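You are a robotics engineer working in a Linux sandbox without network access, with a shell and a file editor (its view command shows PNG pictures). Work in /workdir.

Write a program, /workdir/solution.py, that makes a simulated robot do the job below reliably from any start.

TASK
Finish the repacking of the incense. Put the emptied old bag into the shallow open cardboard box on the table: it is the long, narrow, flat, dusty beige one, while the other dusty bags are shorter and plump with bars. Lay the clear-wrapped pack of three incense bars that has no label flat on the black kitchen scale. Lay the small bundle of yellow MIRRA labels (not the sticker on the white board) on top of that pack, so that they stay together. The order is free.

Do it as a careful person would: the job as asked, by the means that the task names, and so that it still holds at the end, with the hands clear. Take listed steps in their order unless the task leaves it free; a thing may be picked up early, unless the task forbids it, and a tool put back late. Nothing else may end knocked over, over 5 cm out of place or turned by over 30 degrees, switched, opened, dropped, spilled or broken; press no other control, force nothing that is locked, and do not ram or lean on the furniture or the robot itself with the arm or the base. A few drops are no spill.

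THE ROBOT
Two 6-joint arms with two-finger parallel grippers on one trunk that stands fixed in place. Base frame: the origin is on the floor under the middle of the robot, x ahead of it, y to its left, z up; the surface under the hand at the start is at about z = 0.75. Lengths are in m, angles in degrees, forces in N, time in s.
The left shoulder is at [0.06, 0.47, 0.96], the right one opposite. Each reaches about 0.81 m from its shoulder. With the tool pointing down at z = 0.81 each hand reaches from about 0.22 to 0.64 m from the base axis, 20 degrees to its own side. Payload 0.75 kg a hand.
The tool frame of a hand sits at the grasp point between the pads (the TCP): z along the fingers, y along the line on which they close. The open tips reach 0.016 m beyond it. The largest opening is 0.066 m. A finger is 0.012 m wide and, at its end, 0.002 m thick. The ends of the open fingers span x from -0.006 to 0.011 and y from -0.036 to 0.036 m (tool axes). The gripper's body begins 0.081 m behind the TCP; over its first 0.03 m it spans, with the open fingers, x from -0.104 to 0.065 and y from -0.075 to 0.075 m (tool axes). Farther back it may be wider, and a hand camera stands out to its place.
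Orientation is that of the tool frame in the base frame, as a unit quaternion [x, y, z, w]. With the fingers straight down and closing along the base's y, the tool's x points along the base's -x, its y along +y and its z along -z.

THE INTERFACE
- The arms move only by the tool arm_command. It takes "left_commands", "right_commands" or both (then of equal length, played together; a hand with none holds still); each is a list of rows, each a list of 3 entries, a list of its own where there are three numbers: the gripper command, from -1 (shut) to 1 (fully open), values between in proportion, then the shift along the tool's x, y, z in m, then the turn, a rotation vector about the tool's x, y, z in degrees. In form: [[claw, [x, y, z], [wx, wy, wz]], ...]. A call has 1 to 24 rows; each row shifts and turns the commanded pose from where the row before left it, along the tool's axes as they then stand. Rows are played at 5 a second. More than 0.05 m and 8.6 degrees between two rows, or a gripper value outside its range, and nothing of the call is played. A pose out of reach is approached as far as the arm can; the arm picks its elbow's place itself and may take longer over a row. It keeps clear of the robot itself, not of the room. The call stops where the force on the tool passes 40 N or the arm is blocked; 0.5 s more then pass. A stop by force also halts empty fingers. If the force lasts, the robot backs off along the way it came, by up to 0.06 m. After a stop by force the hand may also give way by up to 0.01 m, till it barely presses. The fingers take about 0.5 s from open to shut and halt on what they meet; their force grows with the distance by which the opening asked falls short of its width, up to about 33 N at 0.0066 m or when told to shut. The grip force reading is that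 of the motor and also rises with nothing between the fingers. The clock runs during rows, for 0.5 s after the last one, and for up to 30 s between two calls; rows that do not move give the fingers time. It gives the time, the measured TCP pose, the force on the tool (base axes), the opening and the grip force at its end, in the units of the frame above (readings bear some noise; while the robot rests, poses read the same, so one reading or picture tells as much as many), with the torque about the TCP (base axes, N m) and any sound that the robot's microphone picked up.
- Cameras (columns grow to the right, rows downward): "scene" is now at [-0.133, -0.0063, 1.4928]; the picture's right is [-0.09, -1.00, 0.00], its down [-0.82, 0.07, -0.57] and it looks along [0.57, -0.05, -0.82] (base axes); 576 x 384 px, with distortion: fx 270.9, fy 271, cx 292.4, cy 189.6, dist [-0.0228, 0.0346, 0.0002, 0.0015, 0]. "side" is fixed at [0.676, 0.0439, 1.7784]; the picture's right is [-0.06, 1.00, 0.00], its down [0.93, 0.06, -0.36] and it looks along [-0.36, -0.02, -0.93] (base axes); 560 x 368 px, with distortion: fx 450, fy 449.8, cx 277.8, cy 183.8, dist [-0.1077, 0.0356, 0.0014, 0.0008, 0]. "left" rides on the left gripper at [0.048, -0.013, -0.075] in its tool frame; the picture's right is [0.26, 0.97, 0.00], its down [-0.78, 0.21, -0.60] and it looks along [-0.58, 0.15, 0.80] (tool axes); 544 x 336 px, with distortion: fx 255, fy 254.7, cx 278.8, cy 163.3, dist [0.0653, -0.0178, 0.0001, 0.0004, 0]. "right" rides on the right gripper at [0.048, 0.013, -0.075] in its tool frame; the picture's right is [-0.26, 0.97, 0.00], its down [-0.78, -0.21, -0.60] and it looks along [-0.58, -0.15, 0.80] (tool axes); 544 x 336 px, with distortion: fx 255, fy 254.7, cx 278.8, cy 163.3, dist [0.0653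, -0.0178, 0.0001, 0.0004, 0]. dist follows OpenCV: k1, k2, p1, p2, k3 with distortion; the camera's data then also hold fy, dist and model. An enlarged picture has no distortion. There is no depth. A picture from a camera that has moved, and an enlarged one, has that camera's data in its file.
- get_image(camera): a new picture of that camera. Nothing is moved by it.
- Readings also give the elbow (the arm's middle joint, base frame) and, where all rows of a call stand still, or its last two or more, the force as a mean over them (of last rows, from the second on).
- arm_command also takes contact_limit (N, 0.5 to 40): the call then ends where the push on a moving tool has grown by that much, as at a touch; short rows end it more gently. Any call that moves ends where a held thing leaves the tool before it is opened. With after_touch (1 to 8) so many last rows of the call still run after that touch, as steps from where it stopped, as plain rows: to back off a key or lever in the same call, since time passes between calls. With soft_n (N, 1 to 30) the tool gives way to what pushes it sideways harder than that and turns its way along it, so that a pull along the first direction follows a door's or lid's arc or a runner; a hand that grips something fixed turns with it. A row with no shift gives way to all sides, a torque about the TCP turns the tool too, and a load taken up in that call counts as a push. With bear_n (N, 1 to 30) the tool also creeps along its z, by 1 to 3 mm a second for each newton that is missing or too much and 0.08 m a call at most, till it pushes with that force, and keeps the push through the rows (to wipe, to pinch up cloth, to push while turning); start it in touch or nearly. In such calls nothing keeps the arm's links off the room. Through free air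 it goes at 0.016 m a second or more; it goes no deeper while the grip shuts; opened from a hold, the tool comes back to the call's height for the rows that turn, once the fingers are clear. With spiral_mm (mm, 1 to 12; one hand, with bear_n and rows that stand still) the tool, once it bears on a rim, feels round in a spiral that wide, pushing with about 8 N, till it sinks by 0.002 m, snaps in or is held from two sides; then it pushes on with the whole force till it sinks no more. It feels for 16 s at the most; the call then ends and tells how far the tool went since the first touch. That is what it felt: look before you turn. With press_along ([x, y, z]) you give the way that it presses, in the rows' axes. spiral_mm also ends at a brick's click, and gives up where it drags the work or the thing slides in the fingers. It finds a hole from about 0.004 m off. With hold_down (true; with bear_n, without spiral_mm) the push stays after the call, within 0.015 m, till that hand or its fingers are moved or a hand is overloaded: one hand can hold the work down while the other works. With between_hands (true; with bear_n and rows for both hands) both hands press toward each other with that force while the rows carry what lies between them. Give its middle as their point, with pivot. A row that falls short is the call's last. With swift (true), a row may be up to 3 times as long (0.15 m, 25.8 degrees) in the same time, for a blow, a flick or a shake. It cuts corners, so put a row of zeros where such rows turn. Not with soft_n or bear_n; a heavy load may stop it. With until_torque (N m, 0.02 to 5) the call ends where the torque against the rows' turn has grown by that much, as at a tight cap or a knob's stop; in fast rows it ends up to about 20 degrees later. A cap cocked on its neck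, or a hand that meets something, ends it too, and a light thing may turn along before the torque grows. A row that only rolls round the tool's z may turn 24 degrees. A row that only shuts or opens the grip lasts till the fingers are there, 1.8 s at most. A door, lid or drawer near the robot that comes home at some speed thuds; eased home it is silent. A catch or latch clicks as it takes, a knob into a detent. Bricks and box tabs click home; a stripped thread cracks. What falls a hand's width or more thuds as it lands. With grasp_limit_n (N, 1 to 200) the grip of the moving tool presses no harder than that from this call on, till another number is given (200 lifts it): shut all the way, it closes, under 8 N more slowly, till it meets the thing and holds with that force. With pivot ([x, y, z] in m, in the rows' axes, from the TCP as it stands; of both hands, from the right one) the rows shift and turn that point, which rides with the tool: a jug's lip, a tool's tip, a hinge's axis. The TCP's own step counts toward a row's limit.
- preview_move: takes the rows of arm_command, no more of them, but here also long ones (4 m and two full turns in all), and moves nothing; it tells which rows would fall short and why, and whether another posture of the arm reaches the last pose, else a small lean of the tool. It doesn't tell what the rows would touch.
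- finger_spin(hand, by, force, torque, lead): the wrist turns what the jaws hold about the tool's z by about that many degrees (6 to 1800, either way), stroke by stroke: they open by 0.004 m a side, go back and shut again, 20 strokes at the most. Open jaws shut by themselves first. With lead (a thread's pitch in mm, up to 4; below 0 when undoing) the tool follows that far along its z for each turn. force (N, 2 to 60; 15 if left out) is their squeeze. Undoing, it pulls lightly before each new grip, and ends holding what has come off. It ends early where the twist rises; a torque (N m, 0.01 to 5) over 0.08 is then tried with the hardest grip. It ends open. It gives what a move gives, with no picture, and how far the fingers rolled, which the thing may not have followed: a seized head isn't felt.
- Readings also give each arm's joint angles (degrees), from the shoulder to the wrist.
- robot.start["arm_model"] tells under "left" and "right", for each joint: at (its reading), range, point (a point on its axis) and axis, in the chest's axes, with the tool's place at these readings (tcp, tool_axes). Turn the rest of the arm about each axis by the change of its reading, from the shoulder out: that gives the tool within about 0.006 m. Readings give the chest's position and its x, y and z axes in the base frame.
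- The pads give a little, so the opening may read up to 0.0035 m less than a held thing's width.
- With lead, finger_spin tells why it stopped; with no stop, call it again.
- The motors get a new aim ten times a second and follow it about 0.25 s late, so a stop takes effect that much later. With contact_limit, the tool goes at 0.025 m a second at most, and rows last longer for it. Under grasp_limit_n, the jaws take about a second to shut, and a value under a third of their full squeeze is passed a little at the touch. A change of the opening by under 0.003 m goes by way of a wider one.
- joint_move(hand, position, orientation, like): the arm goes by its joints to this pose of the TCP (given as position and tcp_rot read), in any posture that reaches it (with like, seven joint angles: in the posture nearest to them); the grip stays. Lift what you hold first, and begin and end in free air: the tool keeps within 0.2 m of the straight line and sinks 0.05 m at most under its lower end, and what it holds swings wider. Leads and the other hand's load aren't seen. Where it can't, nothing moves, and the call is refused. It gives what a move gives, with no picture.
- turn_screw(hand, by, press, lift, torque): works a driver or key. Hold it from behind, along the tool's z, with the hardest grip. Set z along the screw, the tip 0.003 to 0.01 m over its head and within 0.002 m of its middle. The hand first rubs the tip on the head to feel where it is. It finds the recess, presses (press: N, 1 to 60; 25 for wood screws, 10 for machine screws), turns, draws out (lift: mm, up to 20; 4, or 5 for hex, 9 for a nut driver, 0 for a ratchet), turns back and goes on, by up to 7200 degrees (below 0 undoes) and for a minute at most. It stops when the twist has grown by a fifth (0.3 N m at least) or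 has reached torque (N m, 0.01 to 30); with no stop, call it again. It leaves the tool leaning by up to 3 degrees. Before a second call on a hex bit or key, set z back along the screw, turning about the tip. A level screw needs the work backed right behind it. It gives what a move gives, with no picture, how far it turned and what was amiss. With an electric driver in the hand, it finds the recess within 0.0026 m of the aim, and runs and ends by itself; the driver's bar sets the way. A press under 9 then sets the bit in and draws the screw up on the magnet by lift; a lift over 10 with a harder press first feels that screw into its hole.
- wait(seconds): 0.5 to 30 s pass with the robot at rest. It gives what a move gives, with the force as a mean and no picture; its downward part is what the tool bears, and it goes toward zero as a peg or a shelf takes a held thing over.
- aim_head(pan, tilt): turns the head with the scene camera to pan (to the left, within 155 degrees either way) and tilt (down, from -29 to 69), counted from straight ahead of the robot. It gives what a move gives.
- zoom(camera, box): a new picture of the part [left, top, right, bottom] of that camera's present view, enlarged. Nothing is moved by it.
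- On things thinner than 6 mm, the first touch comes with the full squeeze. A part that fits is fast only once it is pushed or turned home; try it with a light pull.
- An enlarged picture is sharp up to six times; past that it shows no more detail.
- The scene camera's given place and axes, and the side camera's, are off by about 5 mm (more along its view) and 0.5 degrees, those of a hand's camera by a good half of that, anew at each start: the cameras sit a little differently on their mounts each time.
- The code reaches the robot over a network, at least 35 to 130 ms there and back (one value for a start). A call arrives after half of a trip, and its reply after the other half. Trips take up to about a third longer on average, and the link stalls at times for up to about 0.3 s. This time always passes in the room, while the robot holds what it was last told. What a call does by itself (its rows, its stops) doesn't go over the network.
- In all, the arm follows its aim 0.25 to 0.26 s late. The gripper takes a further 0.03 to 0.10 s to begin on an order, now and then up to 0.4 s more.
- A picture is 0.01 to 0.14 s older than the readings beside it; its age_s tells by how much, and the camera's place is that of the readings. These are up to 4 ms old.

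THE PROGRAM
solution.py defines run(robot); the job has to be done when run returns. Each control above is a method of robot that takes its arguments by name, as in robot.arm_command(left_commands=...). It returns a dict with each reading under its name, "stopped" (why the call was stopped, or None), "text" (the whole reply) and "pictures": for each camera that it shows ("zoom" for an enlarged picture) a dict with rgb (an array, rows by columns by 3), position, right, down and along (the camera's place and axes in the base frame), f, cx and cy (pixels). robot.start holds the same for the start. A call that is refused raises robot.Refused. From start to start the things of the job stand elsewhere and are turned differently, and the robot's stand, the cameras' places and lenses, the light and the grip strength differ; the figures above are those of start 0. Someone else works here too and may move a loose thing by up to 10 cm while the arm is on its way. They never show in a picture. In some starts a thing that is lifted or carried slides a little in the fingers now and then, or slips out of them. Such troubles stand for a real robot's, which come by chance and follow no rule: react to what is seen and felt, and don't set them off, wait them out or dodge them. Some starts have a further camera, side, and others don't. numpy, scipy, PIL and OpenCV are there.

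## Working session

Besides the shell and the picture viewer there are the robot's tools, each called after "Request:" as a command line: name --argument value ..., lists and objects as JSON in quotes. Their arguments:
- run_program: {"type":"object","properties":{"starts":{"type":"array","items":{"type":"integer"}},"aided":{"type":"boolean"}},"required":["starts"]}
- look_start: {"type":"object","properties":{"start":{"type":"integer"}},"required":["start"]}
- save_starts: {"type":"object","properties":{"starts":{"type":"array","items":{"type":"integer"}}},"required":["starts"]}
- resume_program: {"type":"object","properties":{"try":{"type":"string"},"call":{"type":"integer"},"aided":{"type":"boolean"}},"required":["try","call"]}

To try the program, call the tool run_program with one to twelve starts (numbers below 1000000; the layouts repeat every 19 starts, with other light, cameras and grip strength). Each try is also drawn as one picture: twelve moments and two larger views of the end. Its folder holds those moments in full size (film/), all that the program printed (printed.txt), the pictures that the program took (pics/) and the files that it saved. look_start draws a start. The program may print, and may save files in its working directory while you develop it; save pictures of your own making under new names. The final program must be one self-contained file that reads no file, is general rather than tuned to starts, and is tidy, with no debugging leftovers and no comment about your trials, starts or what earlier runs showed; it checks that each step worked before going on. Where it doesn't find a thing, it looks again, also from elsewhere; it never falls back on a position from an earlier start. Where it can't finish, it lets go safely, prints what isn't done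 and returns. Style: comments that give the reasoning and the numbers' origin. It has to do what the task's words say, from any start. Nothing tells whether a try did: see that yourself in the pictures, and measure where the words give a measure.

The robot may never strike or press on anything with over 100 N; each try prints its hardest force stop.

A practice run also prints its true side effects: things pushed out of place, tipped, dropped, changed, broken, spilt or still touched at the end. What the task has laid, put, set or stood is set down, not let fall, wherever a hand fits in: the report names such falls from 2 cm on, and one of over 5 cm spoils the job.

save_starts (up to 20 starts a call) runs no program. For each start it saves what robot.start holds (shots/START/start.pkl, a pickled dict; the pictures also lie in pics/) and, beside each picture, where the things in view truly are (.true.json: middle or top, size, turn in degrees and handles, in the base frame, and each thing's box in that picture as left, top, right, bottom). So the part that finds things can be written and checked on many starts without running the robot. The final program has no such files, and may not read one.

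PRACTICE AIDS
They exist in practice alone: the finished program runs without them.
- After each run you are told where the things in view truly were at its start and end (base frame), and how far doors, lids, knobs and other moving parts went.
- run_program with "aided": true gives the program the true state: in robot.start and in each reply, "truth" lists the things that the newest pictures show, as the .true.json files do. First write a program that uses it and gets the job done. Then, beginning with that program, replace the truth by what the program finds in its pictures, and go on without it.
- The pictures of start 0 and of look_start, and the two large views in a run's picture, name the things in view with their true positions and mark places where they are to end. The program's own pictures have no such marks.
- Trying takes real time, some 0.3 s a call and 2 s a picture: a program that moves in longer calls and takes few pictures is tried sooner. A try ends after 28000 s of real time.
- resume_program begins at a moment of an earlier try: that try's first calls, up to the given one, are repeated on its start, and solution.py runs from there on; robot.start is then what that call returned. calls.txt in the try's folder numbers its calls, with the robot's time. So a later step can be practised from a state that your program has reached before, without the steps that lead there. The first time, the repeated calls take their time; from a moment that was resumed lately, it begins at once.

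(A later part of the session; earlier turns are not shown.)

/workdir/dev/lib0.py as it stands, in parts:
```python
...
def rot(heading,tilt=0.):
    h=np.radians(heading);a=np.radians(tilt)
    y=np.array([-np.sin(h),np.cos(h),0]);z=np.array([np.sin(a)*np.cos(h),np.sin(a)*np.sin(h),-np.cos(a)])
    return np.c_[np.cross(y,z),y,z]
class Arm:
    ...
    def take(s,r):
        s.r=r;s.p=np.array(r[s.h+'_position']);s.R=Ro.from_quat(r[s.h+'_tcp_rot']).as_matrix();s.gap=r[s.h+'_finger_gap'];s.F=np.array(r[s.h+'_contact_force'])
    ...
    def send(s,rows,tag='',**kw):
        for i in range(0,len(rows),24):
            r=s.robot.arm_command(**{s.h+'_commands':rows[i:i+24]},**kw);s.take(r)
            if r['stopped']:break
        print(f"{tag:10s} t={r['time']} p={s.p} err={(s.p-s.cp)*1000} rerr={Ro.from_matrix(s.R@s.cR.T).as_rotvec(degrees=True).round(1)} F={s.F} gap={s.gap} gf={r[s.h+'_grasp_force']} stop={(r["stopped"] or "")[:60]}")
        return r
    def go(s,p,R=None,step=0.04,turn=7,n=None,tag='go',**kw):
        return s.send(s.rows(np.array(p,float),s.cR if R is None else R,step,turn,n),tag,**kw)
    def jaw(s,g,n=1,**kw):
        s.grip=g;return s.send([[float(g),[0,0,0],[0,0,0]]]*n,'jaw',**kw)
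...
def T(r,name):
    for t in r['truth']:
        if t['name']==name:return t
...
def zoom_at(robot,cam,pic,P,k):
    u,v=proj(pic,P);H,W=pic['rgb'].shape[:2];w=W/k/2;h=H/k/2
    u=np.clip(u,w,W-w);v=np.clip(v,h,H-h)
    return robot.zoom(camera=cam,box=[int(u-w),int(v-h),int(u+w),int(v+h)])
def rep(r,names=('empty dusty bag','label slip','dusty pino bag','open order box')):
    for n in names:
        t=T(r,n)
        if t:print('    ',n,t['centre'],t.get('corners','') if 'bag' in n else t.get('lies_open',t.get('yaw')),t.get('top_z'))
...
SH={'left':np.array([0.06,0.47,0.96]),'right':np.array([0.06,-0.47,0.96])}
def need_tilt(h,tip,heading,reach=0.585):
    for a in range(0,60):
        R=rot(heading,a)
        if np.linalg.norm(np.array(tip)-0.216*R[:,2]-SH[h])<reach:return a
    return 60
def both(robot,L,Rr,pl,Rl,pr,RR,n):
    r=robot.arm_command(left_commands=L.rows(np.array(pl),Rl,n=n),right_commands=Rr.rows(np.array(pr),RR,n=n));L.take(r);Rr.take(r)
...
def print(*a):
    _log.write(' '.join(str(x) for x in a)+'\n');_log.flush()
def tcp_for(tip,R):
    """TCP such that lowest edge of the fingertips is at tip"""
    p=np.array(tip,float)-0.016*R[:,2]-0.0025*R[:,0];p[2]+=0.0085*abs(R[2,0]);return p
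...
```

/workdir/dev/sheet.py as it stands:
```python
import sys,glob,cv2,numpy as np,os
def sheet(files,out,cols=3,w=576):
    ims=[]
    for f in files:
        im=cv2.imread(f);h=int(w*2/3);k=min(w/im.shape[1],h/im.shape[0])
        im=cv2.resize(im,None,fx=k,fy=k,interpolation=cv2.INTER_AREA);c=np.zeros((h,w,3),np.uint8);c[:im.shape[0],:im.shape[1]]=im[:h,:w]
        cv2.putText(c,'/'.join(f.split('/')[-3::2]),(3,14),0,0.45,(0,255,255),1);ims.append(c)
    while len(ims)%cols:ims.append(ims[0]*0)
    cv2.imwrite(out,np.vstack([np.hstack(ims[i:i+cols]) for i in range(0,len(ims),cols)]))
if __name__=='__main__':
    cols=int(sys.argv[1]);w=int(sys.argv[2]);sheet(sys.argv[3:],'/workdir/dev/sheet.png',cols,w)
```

View /workdir/dev/sheet.png

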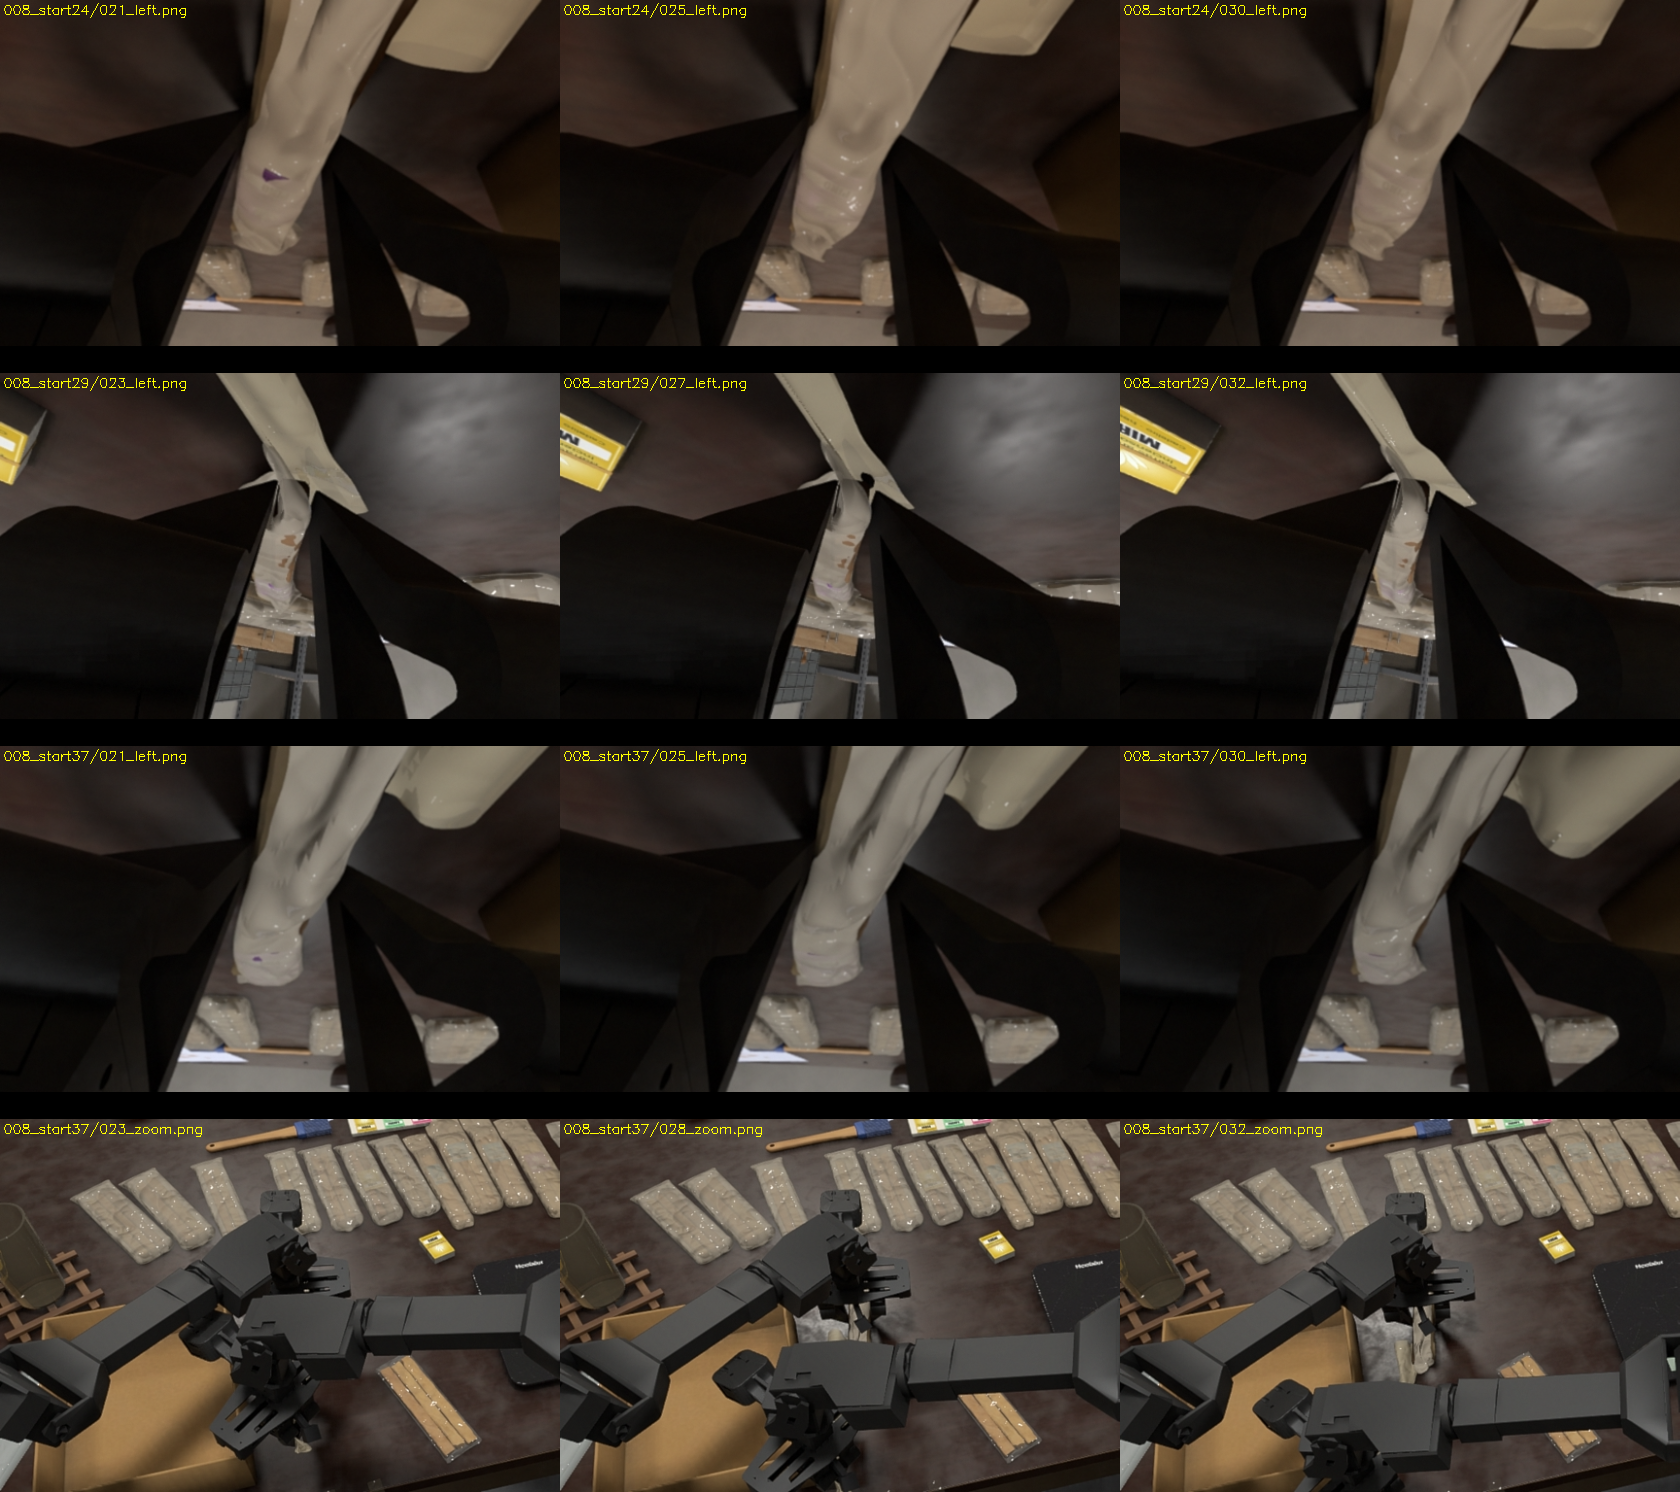

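Request:
save_starts --starts '[43,51,55,56,47,62,70,75]'

```text
shots/43: start.pkl, pics/000_scene.true.json, pics/000_right.true.json, pics/000_left.true.json, pics/000_side.true.json
shots/51: start.pkl, pics/000_scene.true.json, pics/000_right.true.json, pics/000_left.true.json, pics/000_side.true.json
shots/55: start.pkl, pics/000_scene.true.json, pics/000_right.true.json, pics/000_left.true.json, pics/000_side.true.json
shots/56: start.pkl, pics/000_scene.true.json, pics/000_right.true.json, pics/000_left.true.json, pics/000_side.true.json
shots/47: start.pkl, pics/000_scene.true.json, pics/000_right.true.json, pics/000_left.true.json, pics/000_side.true.json
shots/62: start.pkl, pics/000_scene.true.json, pics/000_right.true.json, pics/000_left.true.json, pics/000_side.true.json
shots/70: start.pkl, pics/000_scene.true.json, pics/000_right.true.json, pics/000_left.true.json, pics/000_side.true.json
shots/75: start.pkl, pics/000_scene.true.json, pics/000_right.true.json, pics/000_left.true.json, pics/000_side.true.json
```

```bash
cd /workdir; python3 - <<'E'
import pickle
for s in [43, 51, 55, 56, 47, 62, 70, 75]:
    st=pickle.load(open(f'shots/{s}/start.pkl','rb'));print(s,st['left_position'],st['pictures']['scene']['position'],list(st['pictures']))
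E
```

```text
43 [0.3472, 0.068, 1.0046] [-0.1268  0.0066  1.5011] ['scene', 'right', 'left', 'side']
51 [0.3489, 0.061, 1.0279] [-0.1363 -0.0083  1.4894] ['scene', 'right', 'left', 'side']
55 [0.285, 0.0572, 1.0629] [-1.3200e-01  6.0000e-04  1.4938e+00] ['scene', 'right', 'left', 'side']
56 [0.3376, 0.1078, 1.0287] [-0.1344 -0.0027  1.491 ] ['scene', 'right', 'left', 'side']
47 [0.283, 0.0641, 1.0596] [-0.1307  0.0104  1.4964] ['scene', 'right', 'left', 'side']
62 [0.3454, 0.0776, 1.0049] [-0.134  -0.0214  1.4952] ['scene', 'right', 'left', 'side']
70 [0.3357, 0.1126, 1.0056] [-0.1385  0.0167  1.4886] ['scene', 'right', 'left', 'side']
75 [0.3429, 0.0894, 1.0451] [-0.1315  0.0017  1.4943] ['scene', 'right', 'left', 'side']
```

```bash
cd /workdir; cat >> dev/lib0.py <<'E'
def rad(h,p):
    d=np.array(p)-SH[h];return np.degrees(np.arctan2(d[1],d[0]))
def pinch(A,p,g=-1,**kw):
    rows=A.rows(p+[0,0,0.012],A.cR,step=0.05)+A.rows(p-[0,0,0.013],A.cR,n=2)+A.rows(A.cp,A.cR,n=1)+A.rows(p+[0,0,0.004],A.cR,n=1)
    A.send(rows,'land');print('   nominal z',p[2].round(4),'got',A.p[2])
    A.jaw(g,1,**kw)
def ang(d):return np.degrees(np.arctan2(d[1],d[0]))
def Rz(a):return Ro.from_rotvec([0,0,a],degrees=True).as_matrix()
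E
cat > dev/e6.py <<'E'
def run(robot):
    L=Arm(robot,'left');Rr=Arm(robot,'right')
    sc=robot.start['pictures']['scene'];sd=robot.start['pictures']['side'];tr=robot.start
    key=round(robot.start['left_position'][1],4)
    VS={0.068:(0.014,'y'),0.061:(0.014,'up'),0.0572:(0.03,'twist'),0.1078:(0.05,'y'),0.0641:(0.05,'twist'),0.0776:(0.05,'up'),0.1126:(0.08,'twist'),0.0894:(0.014,'jerk')}
    s,V=VS[min(VS,key=lambda k:abs(k-key))];print(s,V)
    c=np.array(T(tr,'empty dusty bag')['centre']);c[2]=0.75
    def pino(P):
        for cam,pic,k in(('side',sd,4),('scene',sc,6),('side',sd,2.5),('scene',sc,3)):
            r=zoom_at(robot,cam,pic,P,k);t=T(r,'dusty pino bag')
            if t:break
        rep(r,['empty dusty bag','dusty pino bag']);b=T(r,'empty dusty bag')
        cs=np.array(t['corners']);o=np.argsort(np.linalg.norm(cs-b['centre'],axis=1));ne=cs[o[:2]].mean(0);fe=cs[o[2:]].mean(0);ne[2]=fe[2]=0.75
        return ne,(fe-ne)/np.linalg.norm(fe-ne),b
    def look(tag,P):
        print(tag)
        r=zoom_at(robot,'scene',sc,P,4);rep(r,['empty dusty bag','dusty pino bag']);robot.get_image(camera='left');robot.get_image(camera='right')
    g=c+[-0.05,-0.004,0];R=rot(0,0);p=tcp_for(g,R);L.grip=0.5;Rr.grip=1
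    both(robot,L,Rr,p+[0,-0.003,0.10],R,[0.45,-0.25,0.97],rot(30,25),7)
    pinch(L,p)
    L.send(L.rows(L.cp+[0,-0.015,0.03],R,n=1)+L.rows(L.cp+[-0.135,-0.02,0],R,n=4)+L.rows(L.cp+[0,0,-0.025],R,n=1),'drag')
    L.jaw(0.4);L.send(L.rows(L.cp+[0,0,0.15],R,n=3)+L.rows(np.array([0.38,0.25,0.96]),R,step=0.05))
    ne,d,b=pino([0.57,0.02,0.75])
    gr=ne+0.11*d;hr=ang(d)+18;ar=need_tilt('right',gr,hr,0.594);RR=rot(hr,ar);pr=tcp_for(gr,RR);print('right',gr,hr,ar)
    Rr.go(pr+[0,0,0.07],RR,step=0.05,turn=8);pinch(Rr,pr,0.0)
    Rr.jaw(-0.3)
    rows=Rr.rows(Rr.cp+[0,0,0.025],RR,n=1);p0=Rr.cp.copy();tot=-88-ang(d)
    for i in range(1,13):
        Q=Rz(tot*i/12);rows+=Rr.rows(ne+np.array([0.02,-0.04,0])*i/12+Q@(p0-ne),Q@RR,n=1)
    rows+=Rr.rows(Rr.cp+[0,0,-0.025],Rr.cR,n=1);Rr.send(rows,'swing')
    Rr.jaw(1);Rr.go(Rr.cp+[0,0,0.09],n=2)
    ne,d,b=pino([0.49,-0.1,0.75])
    gr=ne+0.155*d;hr=ang(-d);RR=rot(hr,25);pr=tcp_for(gr,RR);print('right',gr,hr)
    cs=np.array(b['corners']);o=np.argsort(-cs[:,0]);fe=cs[o[:2]].mean(0);fe[2]=0.75;e=cs[o[0]]-cs[o[1]];e=np.array([e[1],-e[0],0]);e*=np.sign(e[0])/np.linalg.norm(e)
    gl=fe-s*e;hl=ang(e);al=need_tilt('left',gl,hl,0.594);Rl=rot(hl,al);pl=tcp_for(gl,Rl);print('left',gl,hl,al)
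    L.grip=0.7 if s!=0.05 else 0.1
    both(robot,L,Rr,pl+[0,0,0.10],Rl,pr+[0,0,0.07],RR,20)
    pinch(Rr,pr);pinch(L,pl);look('held',ne)
    L.go(L.cp+[0,0.0,0.03],n=1)
    D={'y':[0,1,0],'up':[0,0.4,0.9],'twist':[0,0.8,0.6],'jerk':[0,0.8,0.6]}[V];D=np.array(D)
    def pull(x,**k):
        L.go(L.cp+D*x,tag='pull',**k);Rr.take(L.r);print('    R',Rr.p,Rr.F,Rr.gap)
    pull(0.03,step=0.015);look('pull',ne)
    pull(0.025,step=0.015);look('pull',ne)
    if V=='twist':
        R0=L.cR.copy()
        for a in(45,-45):
            L.go(L.cp,Rz(a)@R0,turn=8.4,tag='tw');look('tw',ne)
    if V=='jerk':
        pull(-0.05,n=1);pull(0.09,n=1,swift=True);look('pull',ne)
    else:
        pull(0.025,step=0.015);look('pull',ne)
        pull(0.025,step=0.015);look('pull',ne)
E
cat dev/lib0.py dev/e6.py > solution.py; python3 -m py_compile solution.py
```

```text
(no output)
```

Request:
run_program --starts '[43,51,55,56,47,62,70,75]' --aided true

```text
start 43: the program crashed; ended at 22 s after 16 calls; force stops 1, the hardest at 40 N; side effects: bag pino bar1 was pushed out of place; bag pino bar2 was pushed out of place; label slip was pushed out of place; bag pino was pushed out of place; bag pino slip was pushed out of place; picture: runs/010_start43/film.png
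truly, at the start (base frame, m): empty dusty bag middle [0.504, 0.066, 0.756]; order box top [0.418, 0.226, 0.756], turned -89.0 degrees; unlabelled incense pack middle [0.36, -0.135, 0.756], turned 94.0 degrees; kitchen scale pan top [0.468, -0.3, 0.768], turned -90.0 degrees; bundle of mirra labels middle [0.626, -0.117, 0.755], turned -89.0 degrees; label slip middle [0.479, 0.065, 0.751], its own corners [[0.455, 0.074, 0.751], [0.456, 0.053, 0.751], [0.504, 0.057, 0.751], [0.502, 0.077, 0.751]], 100% lying open; open order box middle [0.418, 0.226, 0.787], turned -89.0 degrees; kitchen scale tare button middle [0.364, -0.355, 0.769], slid to -0.0 (shut 0.0, open 0.002); kitchen scale middle [0.45, -0.3, 0.759], turned -90.0 degrees; pino incense bar middle [0.69, 0.055, 0.756], turned -82.0 degrees; pino incense bar middle [0.695, 0.039, 0.756], turned -82.0 degrees; dusty pino bag middle [0.705, 0.049, 0.757]; sealed bundle of cellophane bags middle [0.404, 0.421, 0.752], its own corners [[0.294, 0.518, 0.753], [0.262, 0.456, 0.753], [0.514, 0.324, 0.752], [0.547, 0.387, 0.753]], 100% lying open; new cellophane bag middle [0.399, 0.427, 0.755]
truly, at the end (base frame, m): empty dusty bag middle [0.424, 0.006, 0.757]; order box top [0.418, 0.226, 0.756], turned -89.0 degrees; unlabelled incense pack middle [0.36, -0.135, 0.756], turned 94.0 degrees; kitchen scale pan top [0.468, -0.3, 0.768], turned -90.0 degrees; bundle of mirra labels middle [0.598, -0.178, 0.755], turned -104.0 degrees; dusty pino bag middle [0.489, -0.147, 0.767]; pino incense bar middle [0.49, -0.136, 0.766], turned -159.0 degrees; pino incense bar middle [0.477, -0.141, 0.765], turned -159.0 degrees; pino label slip middle [0.508, -0.195, 0.78], its own corners [[0.515, -0.167, 0.776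], [0.484, -0.179, 0.776], [0.501, -0.223, 0.781], [0.533, -0.211, 0.782]], 100% lying open; open order box middle [0.418, 0.226, 0.787], turned -89.0 degrees; kitchen scale middle [0.45, -0.3, 0.759], turned -90.0 degrees; label slip middle [0.401, 0.032, 0.76], its own corners [[0.39, 0.054, 0.759], [0.384, 0.046, 0.757], [0.412, 0.01, 0.752], [0.425, 0.023, 0.761]], 95% lying open; kitchen scale tare button middle [0.364, -0.355, 0.769], slid to -0.0 (shut 0.0, open 0.002); sealed bundle of cellophane bags middle [0.404, 0.421, 0.752], its own corners [[0.294, 0.518, 0.753], [0.262, 0.456, 0.753], [0.514, 0.324, 0.752], [0.547, 0.387, 0.753]], 100% lying open; new cellophane bag middle [0.399, 0.427, 0.755]; wide copal incense bar middle [0.743, -0.224, 0.756], turned -83.0 degrees
truly, parts that move: kitchen scale tare button slides from 0 (shut) to 2 (open) mm: -0 at the start, -0 to -0 on the way, -0 at the end
Traceback (most recent call last):
  File "solution.py", line 123, in run
    both(robot,L,Rr,pl+[0,0,0.10],Rl,pr+[0,0,0.07],RR,20)
    ~~~~^^^^^^^^^^^^^^^^^^^^^^^^^^^^^^^^^^^^^^^^^^^^^^^^^
  File "solution.py", line 57, in both
    r=robot.arm_command(left_commands=L.rows(np.array(pl),Rl,n=n),right_commands=Rr.rows(np.array(pr),RR,n=n));L.take(r);Rr.take(r)
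Refused: row 1 steps farther than a row can; nothing moved

start 51: the program ran to its end; ended at 35 s after 40 calls; force stops 0; side effects: bag pino bar2 was pushed out of place; bag pino bar1 was pushed out of place; label slip was pushed out of place; bag pino was pushed out of place; bag pino slip was pushed out of place; picture: runs/010_start51/film.png
truly, at the start (base frame, m): empty dusty bag middle [0.504, 0.066, 0.756]; order box top [0.418, 0.226, 0.756], turned -89.0 degrees; unlabelled incense pack middle [0.361, -0.134, 0.756], turned -84.0 degrees; kitchen scale pan top [0.468, -0.3, 0.768], turned -90.0 degrees; bundle of mirra labels middle [0.59, -0.117, 0.755], turned -73.0 degrees; label slip middle [0.479, 0.065, 0.751], its own corners [[0.455, 0.074, 0.751], [0.456, 0.053, 0.751], [0.504, 0.057, 0.751], [0.502, 0.077, 0.751]], 100% lying open; open order box middle [0.418, 0.226, 0.787], turned -89.0 degrees; kitchen scale tare button middle [0.364, -0.355, 0.769], slid to -0.0 (shut 0.0, open 0.002); kitchen scale middle [0.45, -0.3, 0.759], turned -90.0 degrees; packing tape roll middle [0.387, -0.471, 0.774], turned -90.0 degrees; pino incense bar middle [0.69, 0.055, 0.756], turned -82.0 degrees; pino incense bar middle [0.695, 0.039, 0.756], turned -82.0 degrees; dusty pino bag middle [0.705, 0.049, 0.757]
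truly, at the end (base frame, m): empty dusty bag middle [0.411, 0.016, 0.759]; order box top [0.418, 0.226, 0.756], turned -89.0 degrees; unlabelled incense pack middle [0.361, -0.134, 0.756], turned -84.0 degrees; kitchen scale pan top [0.468, -0.3, 0.768], turned -90.0 degrees; bundle of mirra labels middle [0.573, -0.144, 0.755], turned -90.0 degrees; pino label slip middle [0.5, -0.131, 0.768], its own corners [[0.482, -0.112, 0.764], [0.482, -0.116, 0.771], [0.512, -0.153, 0.778], [0.503, -0.155, 0.766]], 60% lying open; dusty pino bag middle [0.5, -0.126, 0.759]; pino incense bar middle [0.49, -0.123, 0.756], turned -151.0 degrees; pino incense bar middle [0.502, -0.114, 0.757], turned -151.0 degrees; kitchen scale middle [0.45, -0.3, 0.759], turned -90.0 degrees; label slip middle [0.391, 0.036, 0.759], its own corners [[0.375, 0.057, 0.757], [0.365, 0.04, 0.765], [0.406, 0.015, 0.762], [0.416, 0.032, 0.753]], 100% lying open; open order box middle [0.418, 0.226, 0.787], turned -89.0 degrees; kitchen scale tare button middle [0.364, -0.355, 0.769], slid to -0.0 (shut 0.0, open 0.002); wide copal incense bar middle [0.743, -0.224, 0.756], turned -83.0 degrees; dusty copal bag middle [0.771, -0.221, 0.756]; mirra label slip middle [0.782, -0.113, 0.765], its own corners [[0.756, -0.101, 0.765], [0.76, -0.132, 0.765], [0.807, -0.125, 0.765], [0.803, -0.094, 0.765]], 100% lying open
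truly, parts that move: kitchen scale tare button slides from 0 (shut) to 2 (open) mm: -0 at the start, -0 to -0 on the way, -0 at the end

start 55: the program crashed; ended at 12 s after 10 calls; force stops 0; side effects: none; picture: runs/010_start55/film.png
truly, at the start (base frame, m): empty dusty bag middle [0.504, 0.067, 0.756]; order box top [0.418, 0.226, 0.756], turned -89.0 degrees; unlabelled incense pack middle [0.373, -0.108, 0.756], turned 0.0 degrees; kitchen scale pan top [0.468, -0.3, 0.768], turned -90.0 degrees; bundle of mirra labels middle [0.626, -0.227, 0.755], turned -9.0 degrees; kitchen scale tare button middle [0.364, -0.355, 0.769], slid to -0.0 (shut 0.0, open 0.002); kitchen scale middle [0.45, -0.3, 0.759], turned -90.0 degrees; tape strip middle [0.25, 0.086, 0.75], turned -96.0 degrees; packing tape roll middle [0.387, -0.471, 0.774], turned -90.0 degrees; open order box middle [0.418, 0.226, 0.787], turned -89.0 degrees; label slip middle [0.479, 0.065, 0.751], its own corners [[0.455, 0.074, 0.751], [0.456, 0.053, 0.751], [0.504, 0.057, 0.751], [0.502, 0.078, 0.751]], 100% lying open
truly, at the end (base frame, m): empty dusty bag middle [0.371, 0.033, 0.757]; order box top [0.418, 0.226, 0.756], turned -89.0 degrees; unlabelled incense pack middle [0.373, -0.108, 0.756], turned 0.0 degrees; kitchen scale pan top [0.468, -0.3, 0.768], turned -90.0 degrees; bundle of mirra labels middle [0.626, -0.227, 0.755], turned -9.0 degrees; open order box middle [0.418, 0.226, 0.787], turned -89.0 degrees; kitchen scale middle [0.45, -0.3, 0.759], turned -90.0 degrees; kitchen scale tare button middle [0.364, -0.355, 0.769], slid to -0.0 (shut 0.0, open 0.002); sealed bundle of cellophane bags middle [0.404, 0.421, 0.752], its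 own corners [[0.294, 0.518, 0.753], [0.261, 0.456, 0.753], [0.514, 0.325, 0.752], [0.547, 0.387, 0.753]], 100% lying open; new cellophane bag middle [0.399, 0.427, 0.755]; tape strip middle [0.25, 0.086, 0.75], turned -96.0 degrees; packing tape roll middle [0.387, -0.471, 0.774], turned -90.0 degrees; label slip middle [0.34, 0.029, 0.757], its own corners [[0.314, 0.034, 0.755], [0.319, 0.015, 0.764], [0.366, 0.025, 0.76], [0.361, 0.043, 0.751]], 100% lying open; crumpled empty bag middle [0.459, 0.482, 0.757]; dark brown glass tumbler middle [0.66, 0.375, 0.825], turned -90.0 degrees; pino incense bar middle [0.557, 0.037, 0.756], turned -78.0 degrees
truly, parts that move: kitchen scale tare button slides from 0 (shut) to 2 (open) mm: -0 at the start, -0 to -0 on the way, -0 at the end
Traceback (most recent call last):
  File "solution.py", line 109, in run
    ne,d,b=pino([0.57,0.02,0.75])
           ~~~~^^^^^^^^^^^^^^^^^^
  File "solution.py", line 99, in pino
    cs=np.array(t['corners']);o=np.argsort(np.linalg.norm(cs-b['centre'],axis=1));ne=cs[o[:2]].mean(0);fe=cs[o[2:]].mean(0);ne[2]=fe[2]=0.75
                ~^^^^^^^^^^^
TypeError: 'NoneType' object is not subscriptable

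start 56: the program crashed; ended at 10 s after 10 calls; force stops 0; side effects: label slip was pushed out of place; picture: runs/010_start56/film.png
truly, at the start (base frame, m): empty dusty bag middle [0.504, 0.066, 0.756]; order box top [0.418, 0.226, 0.756], turned -89.0 degrees; unlabelled incense pack middle [0.35, -0.104, 0.756], turned 110.0 degrees; kitchen scale pan top [0.468, -0.3, 0.768], turned -90.0 degrees; bundle of mirra labels middle [0.619, -0.182, 0.755], turned 106.0 degrees; open order box middle [0.418, 0.226, 0.787], turned -89.0 degrees; label slip middle [0.479, 0.065, 0.751], its own corners [[0.455, 0.074, 0.751], [0.456, 0.053, 0.751], [0.504, 0.057, 0.751], [0.502, 0.077, 0.751]], 100% lying open; kitchen scale tare button middle [0.364, -0.355, 0.769], slid to -0.0 (shut 0.0, open 0.002); kitchen scale middle [0.45, -0.3, 0.759], turned -90.0 degrees; sealed bundle of cellophane bags middle [0.404, 0.421, 0.752], its own corners [[0.294, 0.518, 0.753], [0.262, 0.456, 0.753], [0.514, 0.324, 0.752], [0.547, 0.387, 0.753]], 100% lying open; new cellophane bag middle [0.399, 0.427, 0.755]; packing tape roll middle [0.387, -0.471, 0.774], turned -90.0 degrees; pino incense bar middle [0.69, 0.055, 0.756], turned -82.0 degrees
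truly, at the end (base frame, m): empty dusty bag middle [0.368, 0.03, 0.757]; order box top [0.418, 0.226, 0.756], turned -89.0 degrees; unlabelled incense pack middle [0.35, -0.104, 0.756], turned 110.0 degrees; kitchen scale pan top [0.468, -0.3, 0.768], turned -90.0 degrees; bundle of mirra labels middle [0.619, -0.182, 0.755], turned 106.0 degrees; open order box middle [0.418, 0.226, 0.787], turned -89.0 degrees; kitchen scale middle [0.45, -0.3, 0.759], turned -90.0 degrees; kitchen scale tare button middle [0.364, -0.355, 0.769], slid to -0.0 (shut 0.0, open 0.002); sealed bundle of cellophane bags middle [0.404, 0.421, 0.752], its own corners [[0.294, 0.518, 0.753], [0.262, 0.456, 0.753], [0.514, 0.324, 0.752], [0.547, 0.387, 0.753]], 100% lying open; new cellophane bag middle [0.399, 0.427, 0.755]; label slip middle [0.343, 0.029, 0.76], its own corners [[0.319, 0.03, 0.752], [0.321, 0.019, 0.769], [0.368, 0.029, 0.769], [0.365, 0.041, 0.752]], 71% lying open; packing tape roll middle [0.387, -0.471, 0.774], turned -90.0 degrees; crumpled empty bag middle [0.459, 0.482, 0.757]; dark brown glass tumbler middle [0.66, 0.375, 0.825], turned -90.0 degrees; pino incense bar middle [0.554, 0.037, 0.756], turned -77.0 degrees; pino label slip middle [0.568, 0.036, 0.762], its own corners [[0.541, 0.048, 0.763], [0.549, 0.014, 0.762], [0.596, 0.025, 0.762], [0.588, 0.058, 0.763]], 100% lying open
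truly, parts that move: kitchen scale tare button slides from 0 (shut) to 2 (open) mm: -0 at the start, -0 to -0 on the way, -0 at the end
Traceback (most recent call last):
  File "solution.py", line 109, in run
    ne,d,b=pino([0.57,0.02,0.75])
           ~~~~^^^^^^^^^^^^^^^^^^
  File "solution.py", line 99, in pino
    cs=np.array(t['corners']);o=np.argsort(np.linalg.norm(cs-b['centre'],axis=1));ne=cs[o[:2]].mean(0);fe=cs[o[2:]].mean(0);ne[2]=fe[2]=0.75
                ~^^^^^^^^^^^
TypeError: 'NoneType' object is not subscriptable

start 47: the program crashed; ended at 11 s after 10 calls; force stops 0; side effects: none; picture: runs/010_start47/film.png
truly, at the start (base frame, m): empty dusty bag middle [0.504, 0.066, 0.756]; order box top [0.418, 0.226, 0.756], turned -89.0 degrees; unlabelled incense pack middle [0.375, -0.096, 0.756], turned -2.0 degrees; kitchen scale pan top [0.468, -0.3, 0.768], turned -90.0 degrees; bundle of mirra labels middle [0.622, -0.085, 0.755], turned -9.0 degrees; kitchen scale middle [0.45, -0.3, 0.759], turned -90.0 degrees; kitchen scale tare button middle [0.364, -0.355, 0.769], slid to -0.0 (shut 0.0, open 0.002); tape strip middle [0.25, 0.086, 0.75], turned -96.0 degrees; open order box middle [0.418, 0.226, 0.787], turned -89.0 degrees; label slip middle [0.479, 0.065, 0.751], its own corners [[0.455, 0.074, 0.751], [0.456, 0.053, 0.751], [0.504, 0.057, 0.751], [0.502, 0.077, 0.751]], 100% lying open; packing tape roll middle [0.387, -0.471, 0.774], turned -90.0 degrees; wide copal incense bar middle [0.743, -0.224, 0.756], turned -83.0 degrees
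truly, at the end (base frame, m): empty dusty bag middle [0.37, 0.03, 0.757]; order box top [0.418, 0.226, 0.756], turned -89.0 degrees; unlabelled incense pack middle [0.375, -0.096, 0.756], turned -2.0 degrees; kitchen scale pan top [0.468, -0.3, 0.768], turned -90.0 degrees; bundle of mirra labels middle [0.622, -0.085, 0.755], turned -9.0 degrees; open order box middle [0.418, 0.226, 0.787], turned -89.0 degrees; kitchen scale middle [0.45, -0.3, 0.759], turned -90.0 degrees; kitchen scale tare button middle [0.364, -0.355, 0.769], slid to -0.0 (shut 0.0, open 0.002); sealed bundle of cellophane bags middle [0.404, 0.421, 0.752], its own corners [[0.294, 0.518, 0.753], [0.262, 0.456, 0.753], [0.514, 0.324, 0.752], [0.547, 0.387, 0.753]], 100% lying open; new cellophane bag middle [0.399, 0.427, 0.755]; tape strip middle [0.25, 0.086, 0.75], turned -96.0 degrees; packing tape roll middle [0.387, -0.471, 0.774], turned -90.0 degrees; label slip middle [0.346, 0.027, 0.757], its own corners [[0.32, 0.032, 0.756], [0.325, 0.013, 0.762], [0.372, 0.023, 0.758], [0.367, 0.042, 0.752]], 100% lying open; crumpled empty bag middle [0.459, 0.482, 0.757]; pino incense bar middle [0.556, 0.037, 0.756], turned -77.0 degrees; dark brown glass tumbler middle [0.66, 0.375, 0.825], turned -90.0 degrees
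truly, parts that move: kitchen scale tare button slides from 0 (shut) to 2 (open) mm: -0 at the start, -0 to -0 on the way, -0 at the end
Traceback (most recent call last):
  File "solution.py", line 109, in run
    ne,d,b=pino([0.57,0.02,0.75])
           ~~~~^^^^^^^^^^^^^^^^^^
  File "solution.py", line 99, in pino
    cs=np.array(t['corners']);o=np.argsort(np.linalg.norm(cs-b['centre'],axis=1));ne=cs[o[:2]].mean(0);fe=cs[o[2:]].mean(0);ne[2]=fe[2]=0.75
                ~^^^^^^^^^^^
TypeError: 'NoneType' object is not subscriptable

start 62: the program crashed; ended at 11 s after 10 calls; force stops 0; side effects: label slip was pushed out of place; picture: runs/010_start62/film.png
truly, at the start (base frame, m): empty dusty bag middle [0.504, 0.066, 0.756]; order box top [0.418, 0.226, 0.756], turned -89.0 degrees; unlabelled incense pack middle [0.36, -0.135, 0.756], turned 94.0 degrees; kitchen scale pan top [0.468, -0.3, 0.768], turned -90.0 degrees; bundle of mirra labels middle [0.626, -0.117, 0.755], turned -89.0 degrees; open order box middle [0.418, 0.226, 0.787], turned -89.0 degrees; label slip middle [0.479, 0.065, 0.751], its own corners [[0.455, 0.074, 0.751], [0.456, 0.053, 0.751], [0.504, 0.057, 0.751], [0.502, 0.077, 0.751]], 100% lying open; kitchen scale tare button middle [0.364, -0.355, 0.769], slid to -0.0 (shut 0.0, open 0.002); kitchen scale middle [0.45, -0.3, 0.759], turned -90.0 degrees; packing tape roll middle [0.387, -0.471, 0.774], turned -90.0 degrees; pino incense bar middle [0.69, 0.055, 0.756], turned -82.0 degrees; sealed bundle of cellophane bags middle [0.404, 0.421, 0.752], its own corners [[0.294, 0.518, 0.753], [0.262, 0.456, 0.753], [0.514, 0.324, 0.752], [0.547, 0.387, 0.753]], 100% lying open; pino incense bar middle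 [0.695, 0.039, 0.756], turned -82.0 degrees; new cellophane bag middle [0.399, 0.427, 0.755]; dusty pino bag middle [0.705, 0.049, 0.757]
truly, at the end (base frame, m): empty dusty bag middle [0.37, 0.039, 0.757]; order box top [0.418, 0.226, 0.756], turned -89.0 degrees; unlabelled incense pack middle [0.36, -0.135, 0.756], turned 94.0 degrees; kitchen scale pan top [0.468, -0.3, 0.768], turned -90.0 degrees; bundle of mirra labels middle [0.626, -0.117, 0.755], turned -89.0 degrees; open order box middle [0.418, 0.226, 0.787], turned -89.0 degrees; kitchen scale middle [0.45, -0.3, 0.759], turned -90.0 degrees; sealed bundle of cellophane bags middle [0.404, 0.421, 0.752], its own corners [[0.294, 0.518, 0.753], [0.262, 0.456, 0.753], [0.514, 0.324, 0.752], [0.547, 0.387, 0.753]], 100% lying open; new cellophane bag middle [0.399, 0.427, 0.755]; label slip middle [0.346, 0.036, 0.758], its own corners [[0.32, 0.041, 0.753], [0.327, 0.028, 0.759], [0.371, 0.031, 0.762], [0.367, 0.05, 0.752]], 98% lying open; packing tape roll middle [0.387, -0.471, 0.774], turned -90.0 degrees; crumpled empty bag middle [0.459, 0.482, 0.757]; dark brown glass tumbler middle [0.66, 0.375, 0.825], turned -90.0 degrees; pino incense bar middle [0.557, 0.04, 0.756], turned -79.0 degrees; pino label slip middle [0.564, 0.038, 0.762], its own corners [[0.537, 0.05, 0.762], [0.543, 0.016, 0.762], [0.59, 0.026, 0.762], [0.584, 0.059, 0.762]], 100% lying open; dusty pino bag middle [0.571, 0.035, 0.757]
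truly, parts that move: kitchen scale tare button slides from 0 (shut) to 2 (open) mm: -0 at the start, -0 to -0 on the way, -0 at the end
Traceback (most recent call last):
  File "solution.py", line 109, in run
    ne,d,b=pino([0.57,0.02,0.75])
           ~~~~^^^^^^^^^^^^^^^^^^
  File "solution.py", line 99, in pino
    cs=np.array(t['corners']);o=np.argsort(np.linalg.norm(cs-b['centre'],axis=1));ne=cs[o[:2]].mean(0);fe=cs[o[2:]].mean(0);ne[2]=fe[2]=0.75
                ~^^^^^^^^^^^
TypeError: 'NoneType' object is not subscriptable

start 70: the program crashed; ended at 21 s after 16 calls; force stops 0; side effects: bag pino bar1 was pushed out of place; bag pino bar2 was pushed out of place; label slip was pushed out of place; bag pino was pushed out of place; bag pino slip was pushed out of place; picture: runs/010_start70/film.png
truly, at the start (base frame, m): empty dusty bag middle [0.504, 0.067, 0.756]; order box top [0.418, 0.226, 0.756], turned -89.0 degrees; unlabelled incense pack middle [0.361, -0.134, 0.756], turned -84.0 degrees; kitchen scale pan top [0.468, -0.3, 0.768], turned -90.0 degrees; bundle of mirra labels middle [0.59, -0.117, 0.755], turned -73.0 degrees; open order box middle [0.418, 0.226, 0.787], turned -89.0 degrees; label slip middle [0.479, 0.065, 0.751], its own corners [[0.455, 0.074, 0.751], [0.456, 0.053, 0.751], [0.504, 0.057, 0.751], [0.502, 0.078, 0.751]], 100% lying open; kitchen scale middle [0.45, -0.3, 0.759], turned -90.0 degrees; kitchen scale tare button middle [0.364, -0.355, 0.769], slid to -0.0 (shut 0.0, open 0.002); packing tape roll middle [0.387, -0.471, 0.774], turned -90.0 degrees; sealed bundle of cellophane bags middle [0.404, 0.421, 0.752], its own corners [[0.294, 0.518, 0.753], [0.261, 0.456, 0.753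], [0.514, 0.325, 0.752], [0.547, 0.387, 0.753]], 100% lying open; new cellophane bag middle [0.399, 0.427, 0.755]; pino incense bar middle [0.69, 0.055, 0.756], turned -82.0 degrees; pino incense bar middle [0.695, 0.04, 0.756], turned -82.0 degrees; dusty pino bag middle [0.705, 0.049, 0.757]
truly, at the end (base frame, m): empty dusty bag middle [0.419, 0.019, 0.757]; order box top [0.418, 0.226, 0.756], turned -89.0 degrees; unlabelled incense pack middle [0.361, -0.134, 0.756], turned -84.0 degrees; kitchen scale pan top [0.468, -0.3, 0.768], turned -90.0 degrees; bundle of mirra labels middle [0.561, -0.157, 0.755], turned -96.0 degrees; dusty pino bag middle [0.487, -0.13, 0.758]; pino incense bar middle [0.478, -0.126, 0.756], turned -160.0 degrees; pino incense bar middle [0.491, -0.119, 0.757], turned -160.0 degrees; pino label slip middle [0.499, -0.175, 0.765], its own corners [[0.507, -0.148, 0.763], [0.48, -0.156, 0.756], [0.492, -0.202, 0.758], [0.521, -0.194, 0.769]], 100% lying open; open order box middle [0.418, 0.226, 0.787], turned -89.0 degrees; kitchen scale middle [0.45, -0.3, 0.759], turned -90.0 degrees; label slip middle [0.384, 0.044, 0.76], its own corners [[0.366, 0.061, 0.769], [0.363, 0.053, 0.754], [0.403, 0.028, 0.751], [0.408, 0.038, 0.768]], 71% lying open; sealed bundle of cellophane bags middle [0.404, 0.421, 0.752], its own corners [[0.294, 0.518, 0.753], [0.261, 0.456, 0.753], [0.514, 0.325, 0.752], [0.547, 0.387, 0.753]], 100% lying open; new cellophane bag middle [0.399, 0.427, 0.755]; kitchen scale tare button middle [0.364, -0.355, 0.769], slid to -0.0 (shut 0.0, open 0.002); wide copal incense bar middle [0.743, -0.224, 0.756], turned -83.0 degrees
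truly, parts that move: kitchen scale tare button slides from 0 (shut) to 2 (open) mm: -0 at the start, -0 to -0 on the way, -0 at the end
Traceback (most recent call last):
  File "solution.py", line 123, in run
    both(robot,L,Rr,pl+[0,0,0.10],Rl,pr+[0,0,0.07],RR,20)
    ~~~~^^^^^^^^^^^^^^^^^^^^^^^^^^^^^^^^^^^^^^^^^^^^^^^^^
  File "solution.py", line 57, in both
    r=robot.arm_command(left_commands=L.rows(np.array(pl),Rl,n=n),right_commands=Rr.rows(np.array(pr),RR,n=n));L.take(r);Rr.take(r)
Refused: row 1 steps farther than a row can; nothing moved

start 75: the program crashed; ended at 22 s after 16 calls; force stops 0; side effects: bag pino bar1 was pushed out of place; bag pino bar2 was pushed out of place; label slip was pushed out of place; bag pino was pushed out of place; bag pino slip was pushed out of place; picture: runs/010_start75/film.png
truly, at the start (base frame, m): empty dusty bag middle [0.504, 0.067, 0.756]; order box top [0.418, 0.226, 0.756], turned -89.0 degrees; unlabelled incense pack middle [0.35, -0.104, 0.756], turned 110.0 degrees; kitchen scale pan top [0.468, -0.3, 0.768], turned -90.0 degrees; bundle of mirra labels middle [0.619, -0.182, 0.755], turned 106.0 degrees; kitchen scale middle [0.45, -0.3, 0.759], turned -90.0 degrees; kitchen scale tare button middle [0.364, -0.355, 0.769], slid to -0.0 (shut 0.0, open 0.002); open order box middle [0.418, 0.226, 0.787], turned -89.0 degrees; label slip middle [0.479, 0.065, 0.751], its own corners [[0.455, 0.074, 0.751], [0.456, 0.053, 0.751], [0.504, 0.057, 0.751], [0.502, 0.078, 0.751]], 100% lying open; packing tape roll middle [0.387, -0.471, 0.774], turned -90.0 degrees; sealed bundle of cellophane bags middle [0.404, 0.421, 0.752], its own corners [[0.294, 0.518, 0.753], [0.261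, 0.456, 0.753], [0.514, 0.325, 0.752], [0.547, 0.387, 0.753]], 100% lying open
truly, at the end (base frame, m): empty dusty bag middle [0.427, 0.012, 0.758]; order box top [0.418, 0.226, 0.756], turned -89.0 degrees; unlabelled incense pack middle [0.35, -0.104, 0.756], turned 110.0 degrees; kitchen scale pan top [0.468, -0.3, 0.768], turned -90.0 degrees; bundle of mirra labels middle [0.619, -0.188, 0.755], turned 113.0 degrees; pino incense bar middle [0.48, -0.137, 0.765], turned -159.0 degrees; dusty pino bag middle [0.491, -0.139, 0.764]; pino label slip middle [0.508, -0.183, 0.775], its own corners [[0.511, -0.156, 0.765], [0.484, -0.168, 0.777], [0.504, -0.211, 0.781], [0.532, -0.198, 0.768]], 100% lying open; pino incense bar middle [0.493, -0.131, 0.759], turned -159.0 degrees; kitchen scale middle [0.45, -0.3, 0.759], turned -90.0 degrees; open order box middle [0.418, 0.226, 0.787], turned -89.0 degrees; label slip middle [0.4, 0.037, 0.759], its own corners [[0.387, 0.058, 0.766], [0.376, 0.045, 0.754], [0.414, 0.016, 0.751], [0.425, 0.029, 0.764]], 98% lying open; kitchen scale tare button middle [0.364, -0.355, 0.769], slid to -0.0 (shut 0.0, open 0.002); sealed bundle of cellophane bags middle [0.404, 0.421, 0.752], its own corners [[0.294, 0.518, 0.753], [0.261, 0.456, 0.753], [0.514, 0.325, 0.752], [0.547, 0.387, 0.753]], 100% lying open; new cellophane bag middle [0.399, 0.427, 0.755]; wide copal incense bar middle [0.743, -0.224, 0.756], turned -83.0 degrees
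truly, parts that move: kitchen scale tare button slides from 0 (shut) to 2 (open) mm: -0 at the start, -0 to -0 on the way, -0 at the end
Traceback (most recent call last):
  File "solution.py", line 123, in run
    both(robot,L,Rr,pl+[0,0,0.10],Rl,pr+[0,0,0.07],RR,20)
    ~~~~^^^^^^^^^^^^^^^^^^^^^^^^^^^^^^^^^^^^^^^^^^^^^^^^^
  File "solution.py", line 57, in both
    r=robot.arm_command(left_commands=L.rows(np.array(pl),Rl,n=n),right_commands=Rr.rows(np.array(pr),RR,n=n));L.take(r);Rr.take(r)
Refused: row 1 steps farther than a row can; nothing moved
```

```bash
cd /workdir; cut -c1-200 runs/010_start51/log.txt | sed 's/  */ /g; s/rerr=\[[^]]*\]//' | tail -32; cat runs/010_start51/calls.txt | sed -n 10,26p; ls runs/010_start51/pics/*.png | xargs -n1 basename | tr '\n' ' '; python3 dev/sheet.py 3 520 $(ls runs/010_start51/pics/*.png | tail -16 | sed -n '1,4p;11,15p')
```

```text
right [ 0.5297 -0.1799 0.75 ] 117.95376776662935
left [ 0.5058 -0.0632 0.75 ] -61.50436138175504 29
land t=25.2 p=[ 0.5012 -0.1484 0.8043] err=[-30.5652 35.4871 31.1503]  F=[-5.1 -6.2 -4.7] gap=0.0659 gf=0.1 stop=
 nominal z 0.7691 got 0.8043
jaw t=26.4 p=[ 0.5013 -0.1472 0.8064] err=[-30.4652 36.6871 33.2503]  F=[-7.3 -8.8 -4.4] gap=0.0003 gf=20.7 stop=
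land t=28.1 p=[0.3373 0.2364 0.8692] err=[-165.8631 294.7005 95.8732]  F=[-8.2 3.8 -4.7] gap=0.0561 gf=0.1 stop=
 nominal z 0.7693 got 0.8692
jaw t=29.3 p=[0.3386 0.236 0.8712] err=[-164.5631 294.3005 97.8732]  F=[-3.8 2.1 -2. ] gap=0.0002 gf=20.6 stop=
held
 empty dusty bag [0.411, 0.016, 0.759] [[0.53, -0.066, 0.754], [0.3, 0.114, 0.751], [0.278, 0.077, 0.753], [0.495, -0.085, 0.75]] 0.776
 dusty pino bag [0.5, -0.126, 0.759] [[0.556, -0.198, 0.769], [0.468, -0.04, 0.765], [0.447, -0.046, 0.755], [0.531, -0.214, 0.75]] 0.779
go t=30.3 p=[0.3507 0.2382 0.8895] err=[-152.4631 296.5005 86.1732]  F=[-1.3 0. -9.6] gap=0.0002 gf=21.3 stop=
pull t=31.3 p=[0.3556 0.243 0.9171] err=[-147.5631 289.3005 86.7732]  F=[-0.7 -0.3 -9.4] gap=0.0002 gf=20.9 stop=
 R [ 0.5014 -0.1465 0.808 ] [ 0.8 1.2 -5. ] 0.0003
pull
 empty dusty bag [0.411, 0.016, 0.759] [[0.53, -0.066, 0.754], [0.3, 0.114, 0.751], [0.278, 0.077, 0.753], [0.495, -0.085, 0.75]] 0.776
 dusty pino bag [0.5, -0.126, 0.759] [[0.556, -0.198, 0.769], [0.468, -0.04, 0.765], [0.447, -0.046, 0.755], [0.531, -0.214, 0.75]] 0.779
pull t=32.5 p=[0.3589 0.2473 0.9405] err=[-144.2631 283.6005 87.6732]  F=[-0.2 -1.4 -9.7] gap=0.0002 gf=20.4 stop=
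 R [ 0.5014 -0.1464 0.8084] [ 1.6 1.7 -4.4] 0.0003
pull
 empty dusty bag [0.411, 0.016, 0.759] [[0.53, -0.066, 0.754], [0.3, 0.114, 0.751], [0.278, 0.077, 0.753], [0.495, -0.085, 0.75]] 0.776
 dusty pino bag [0.5, -0.126, 0.759] [[0.556, -0.198, 0.769], [0.468, -0.04, 0.765], [0.447, -0.046, 0.755], [0.531, -0.214, 0.75]] 0.779
pull t=33.7 p=[0.3615 0.2519 0.9637] err=[-141.6631 278.2005 88.3732]  F=[-0.2 -1. -9.2] gap=0.0002 gf=20.4 stop=
 R [ 0.5015 -0.1464 0.8086] [ 2.6 1.5 -4.3] 0.0003
pull
 empty dusty bag [0.411, 0.016, 0.759] [[0.53, -0.066, 0.754], [0.3, 0.114, 0.751], [0.278, 0.077, 0.753], [0.495, -0.085, 0.75]] 0.776
 dusty pino bag [0.5, -0.126, 0.759] [[0.556, -0.198, 0.769], [0.468, -0.04, 0.765], [0.447, -0.046, 0.755], [0.531, -0.214, 0.75]] 0.779
pull t=35.0 p=[0.3651 0.2569 0.989 ] err=[-138.0631 273.2005 91.1732]  F=[-0.9 -1. -8.9] gap=0.0002 gf=20.3 stop=
 R [ 0.5015 -0.1463 0.8089] [ 2.5 2.9 -4.8] 0.0003
pull
 empty dusty bag [0.411, 0.016, 0.759] [[0.53, -0.066, 0.754], [0.3, 0.114, 0.751], [0.278, 0.077, 0.753], [0.495, -0.085, 0.75]] 0.776
 dusty pino bag [0.5, -0.126, 0.759] [[0.556, -0.198, 0.769], [0.468, -0.04, 0.765], [0.447, -0.046, 0.755], [0.531, -0.214, 0.75]] 0.779
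10 16.4 s arm_command
11 17.2 s arm_command
12 20.4 s arm_command
13 21.4 s arm_command
14 22.4 s arm_command
15 22.4 s zoom
16 23.3 s arm_command
17 25.2 s arm_command
18 26.4 s arm_command
19 28.1 s arm_command
20 29.3 s arm_command
21 29.4 s zoom
22 29.4 s get_image
23 29.5 s get_image
24 30.3 s arm_command
25 31.3 s arm_command
26 31.4 s zoom
000_left.png 000_right.png 000_scene.png 000_side.png 009_zoom.png 019_zoom.png 026_zoom.png 027_left.png 028_right.png 031_zoom.png 032_left.png 033_right.png 035_zoom.png 036_left.png 037_right.png 040_zoom.png 041_left.png 042_right.png 044_zoom.png 045_left.png 046_right.png 
```

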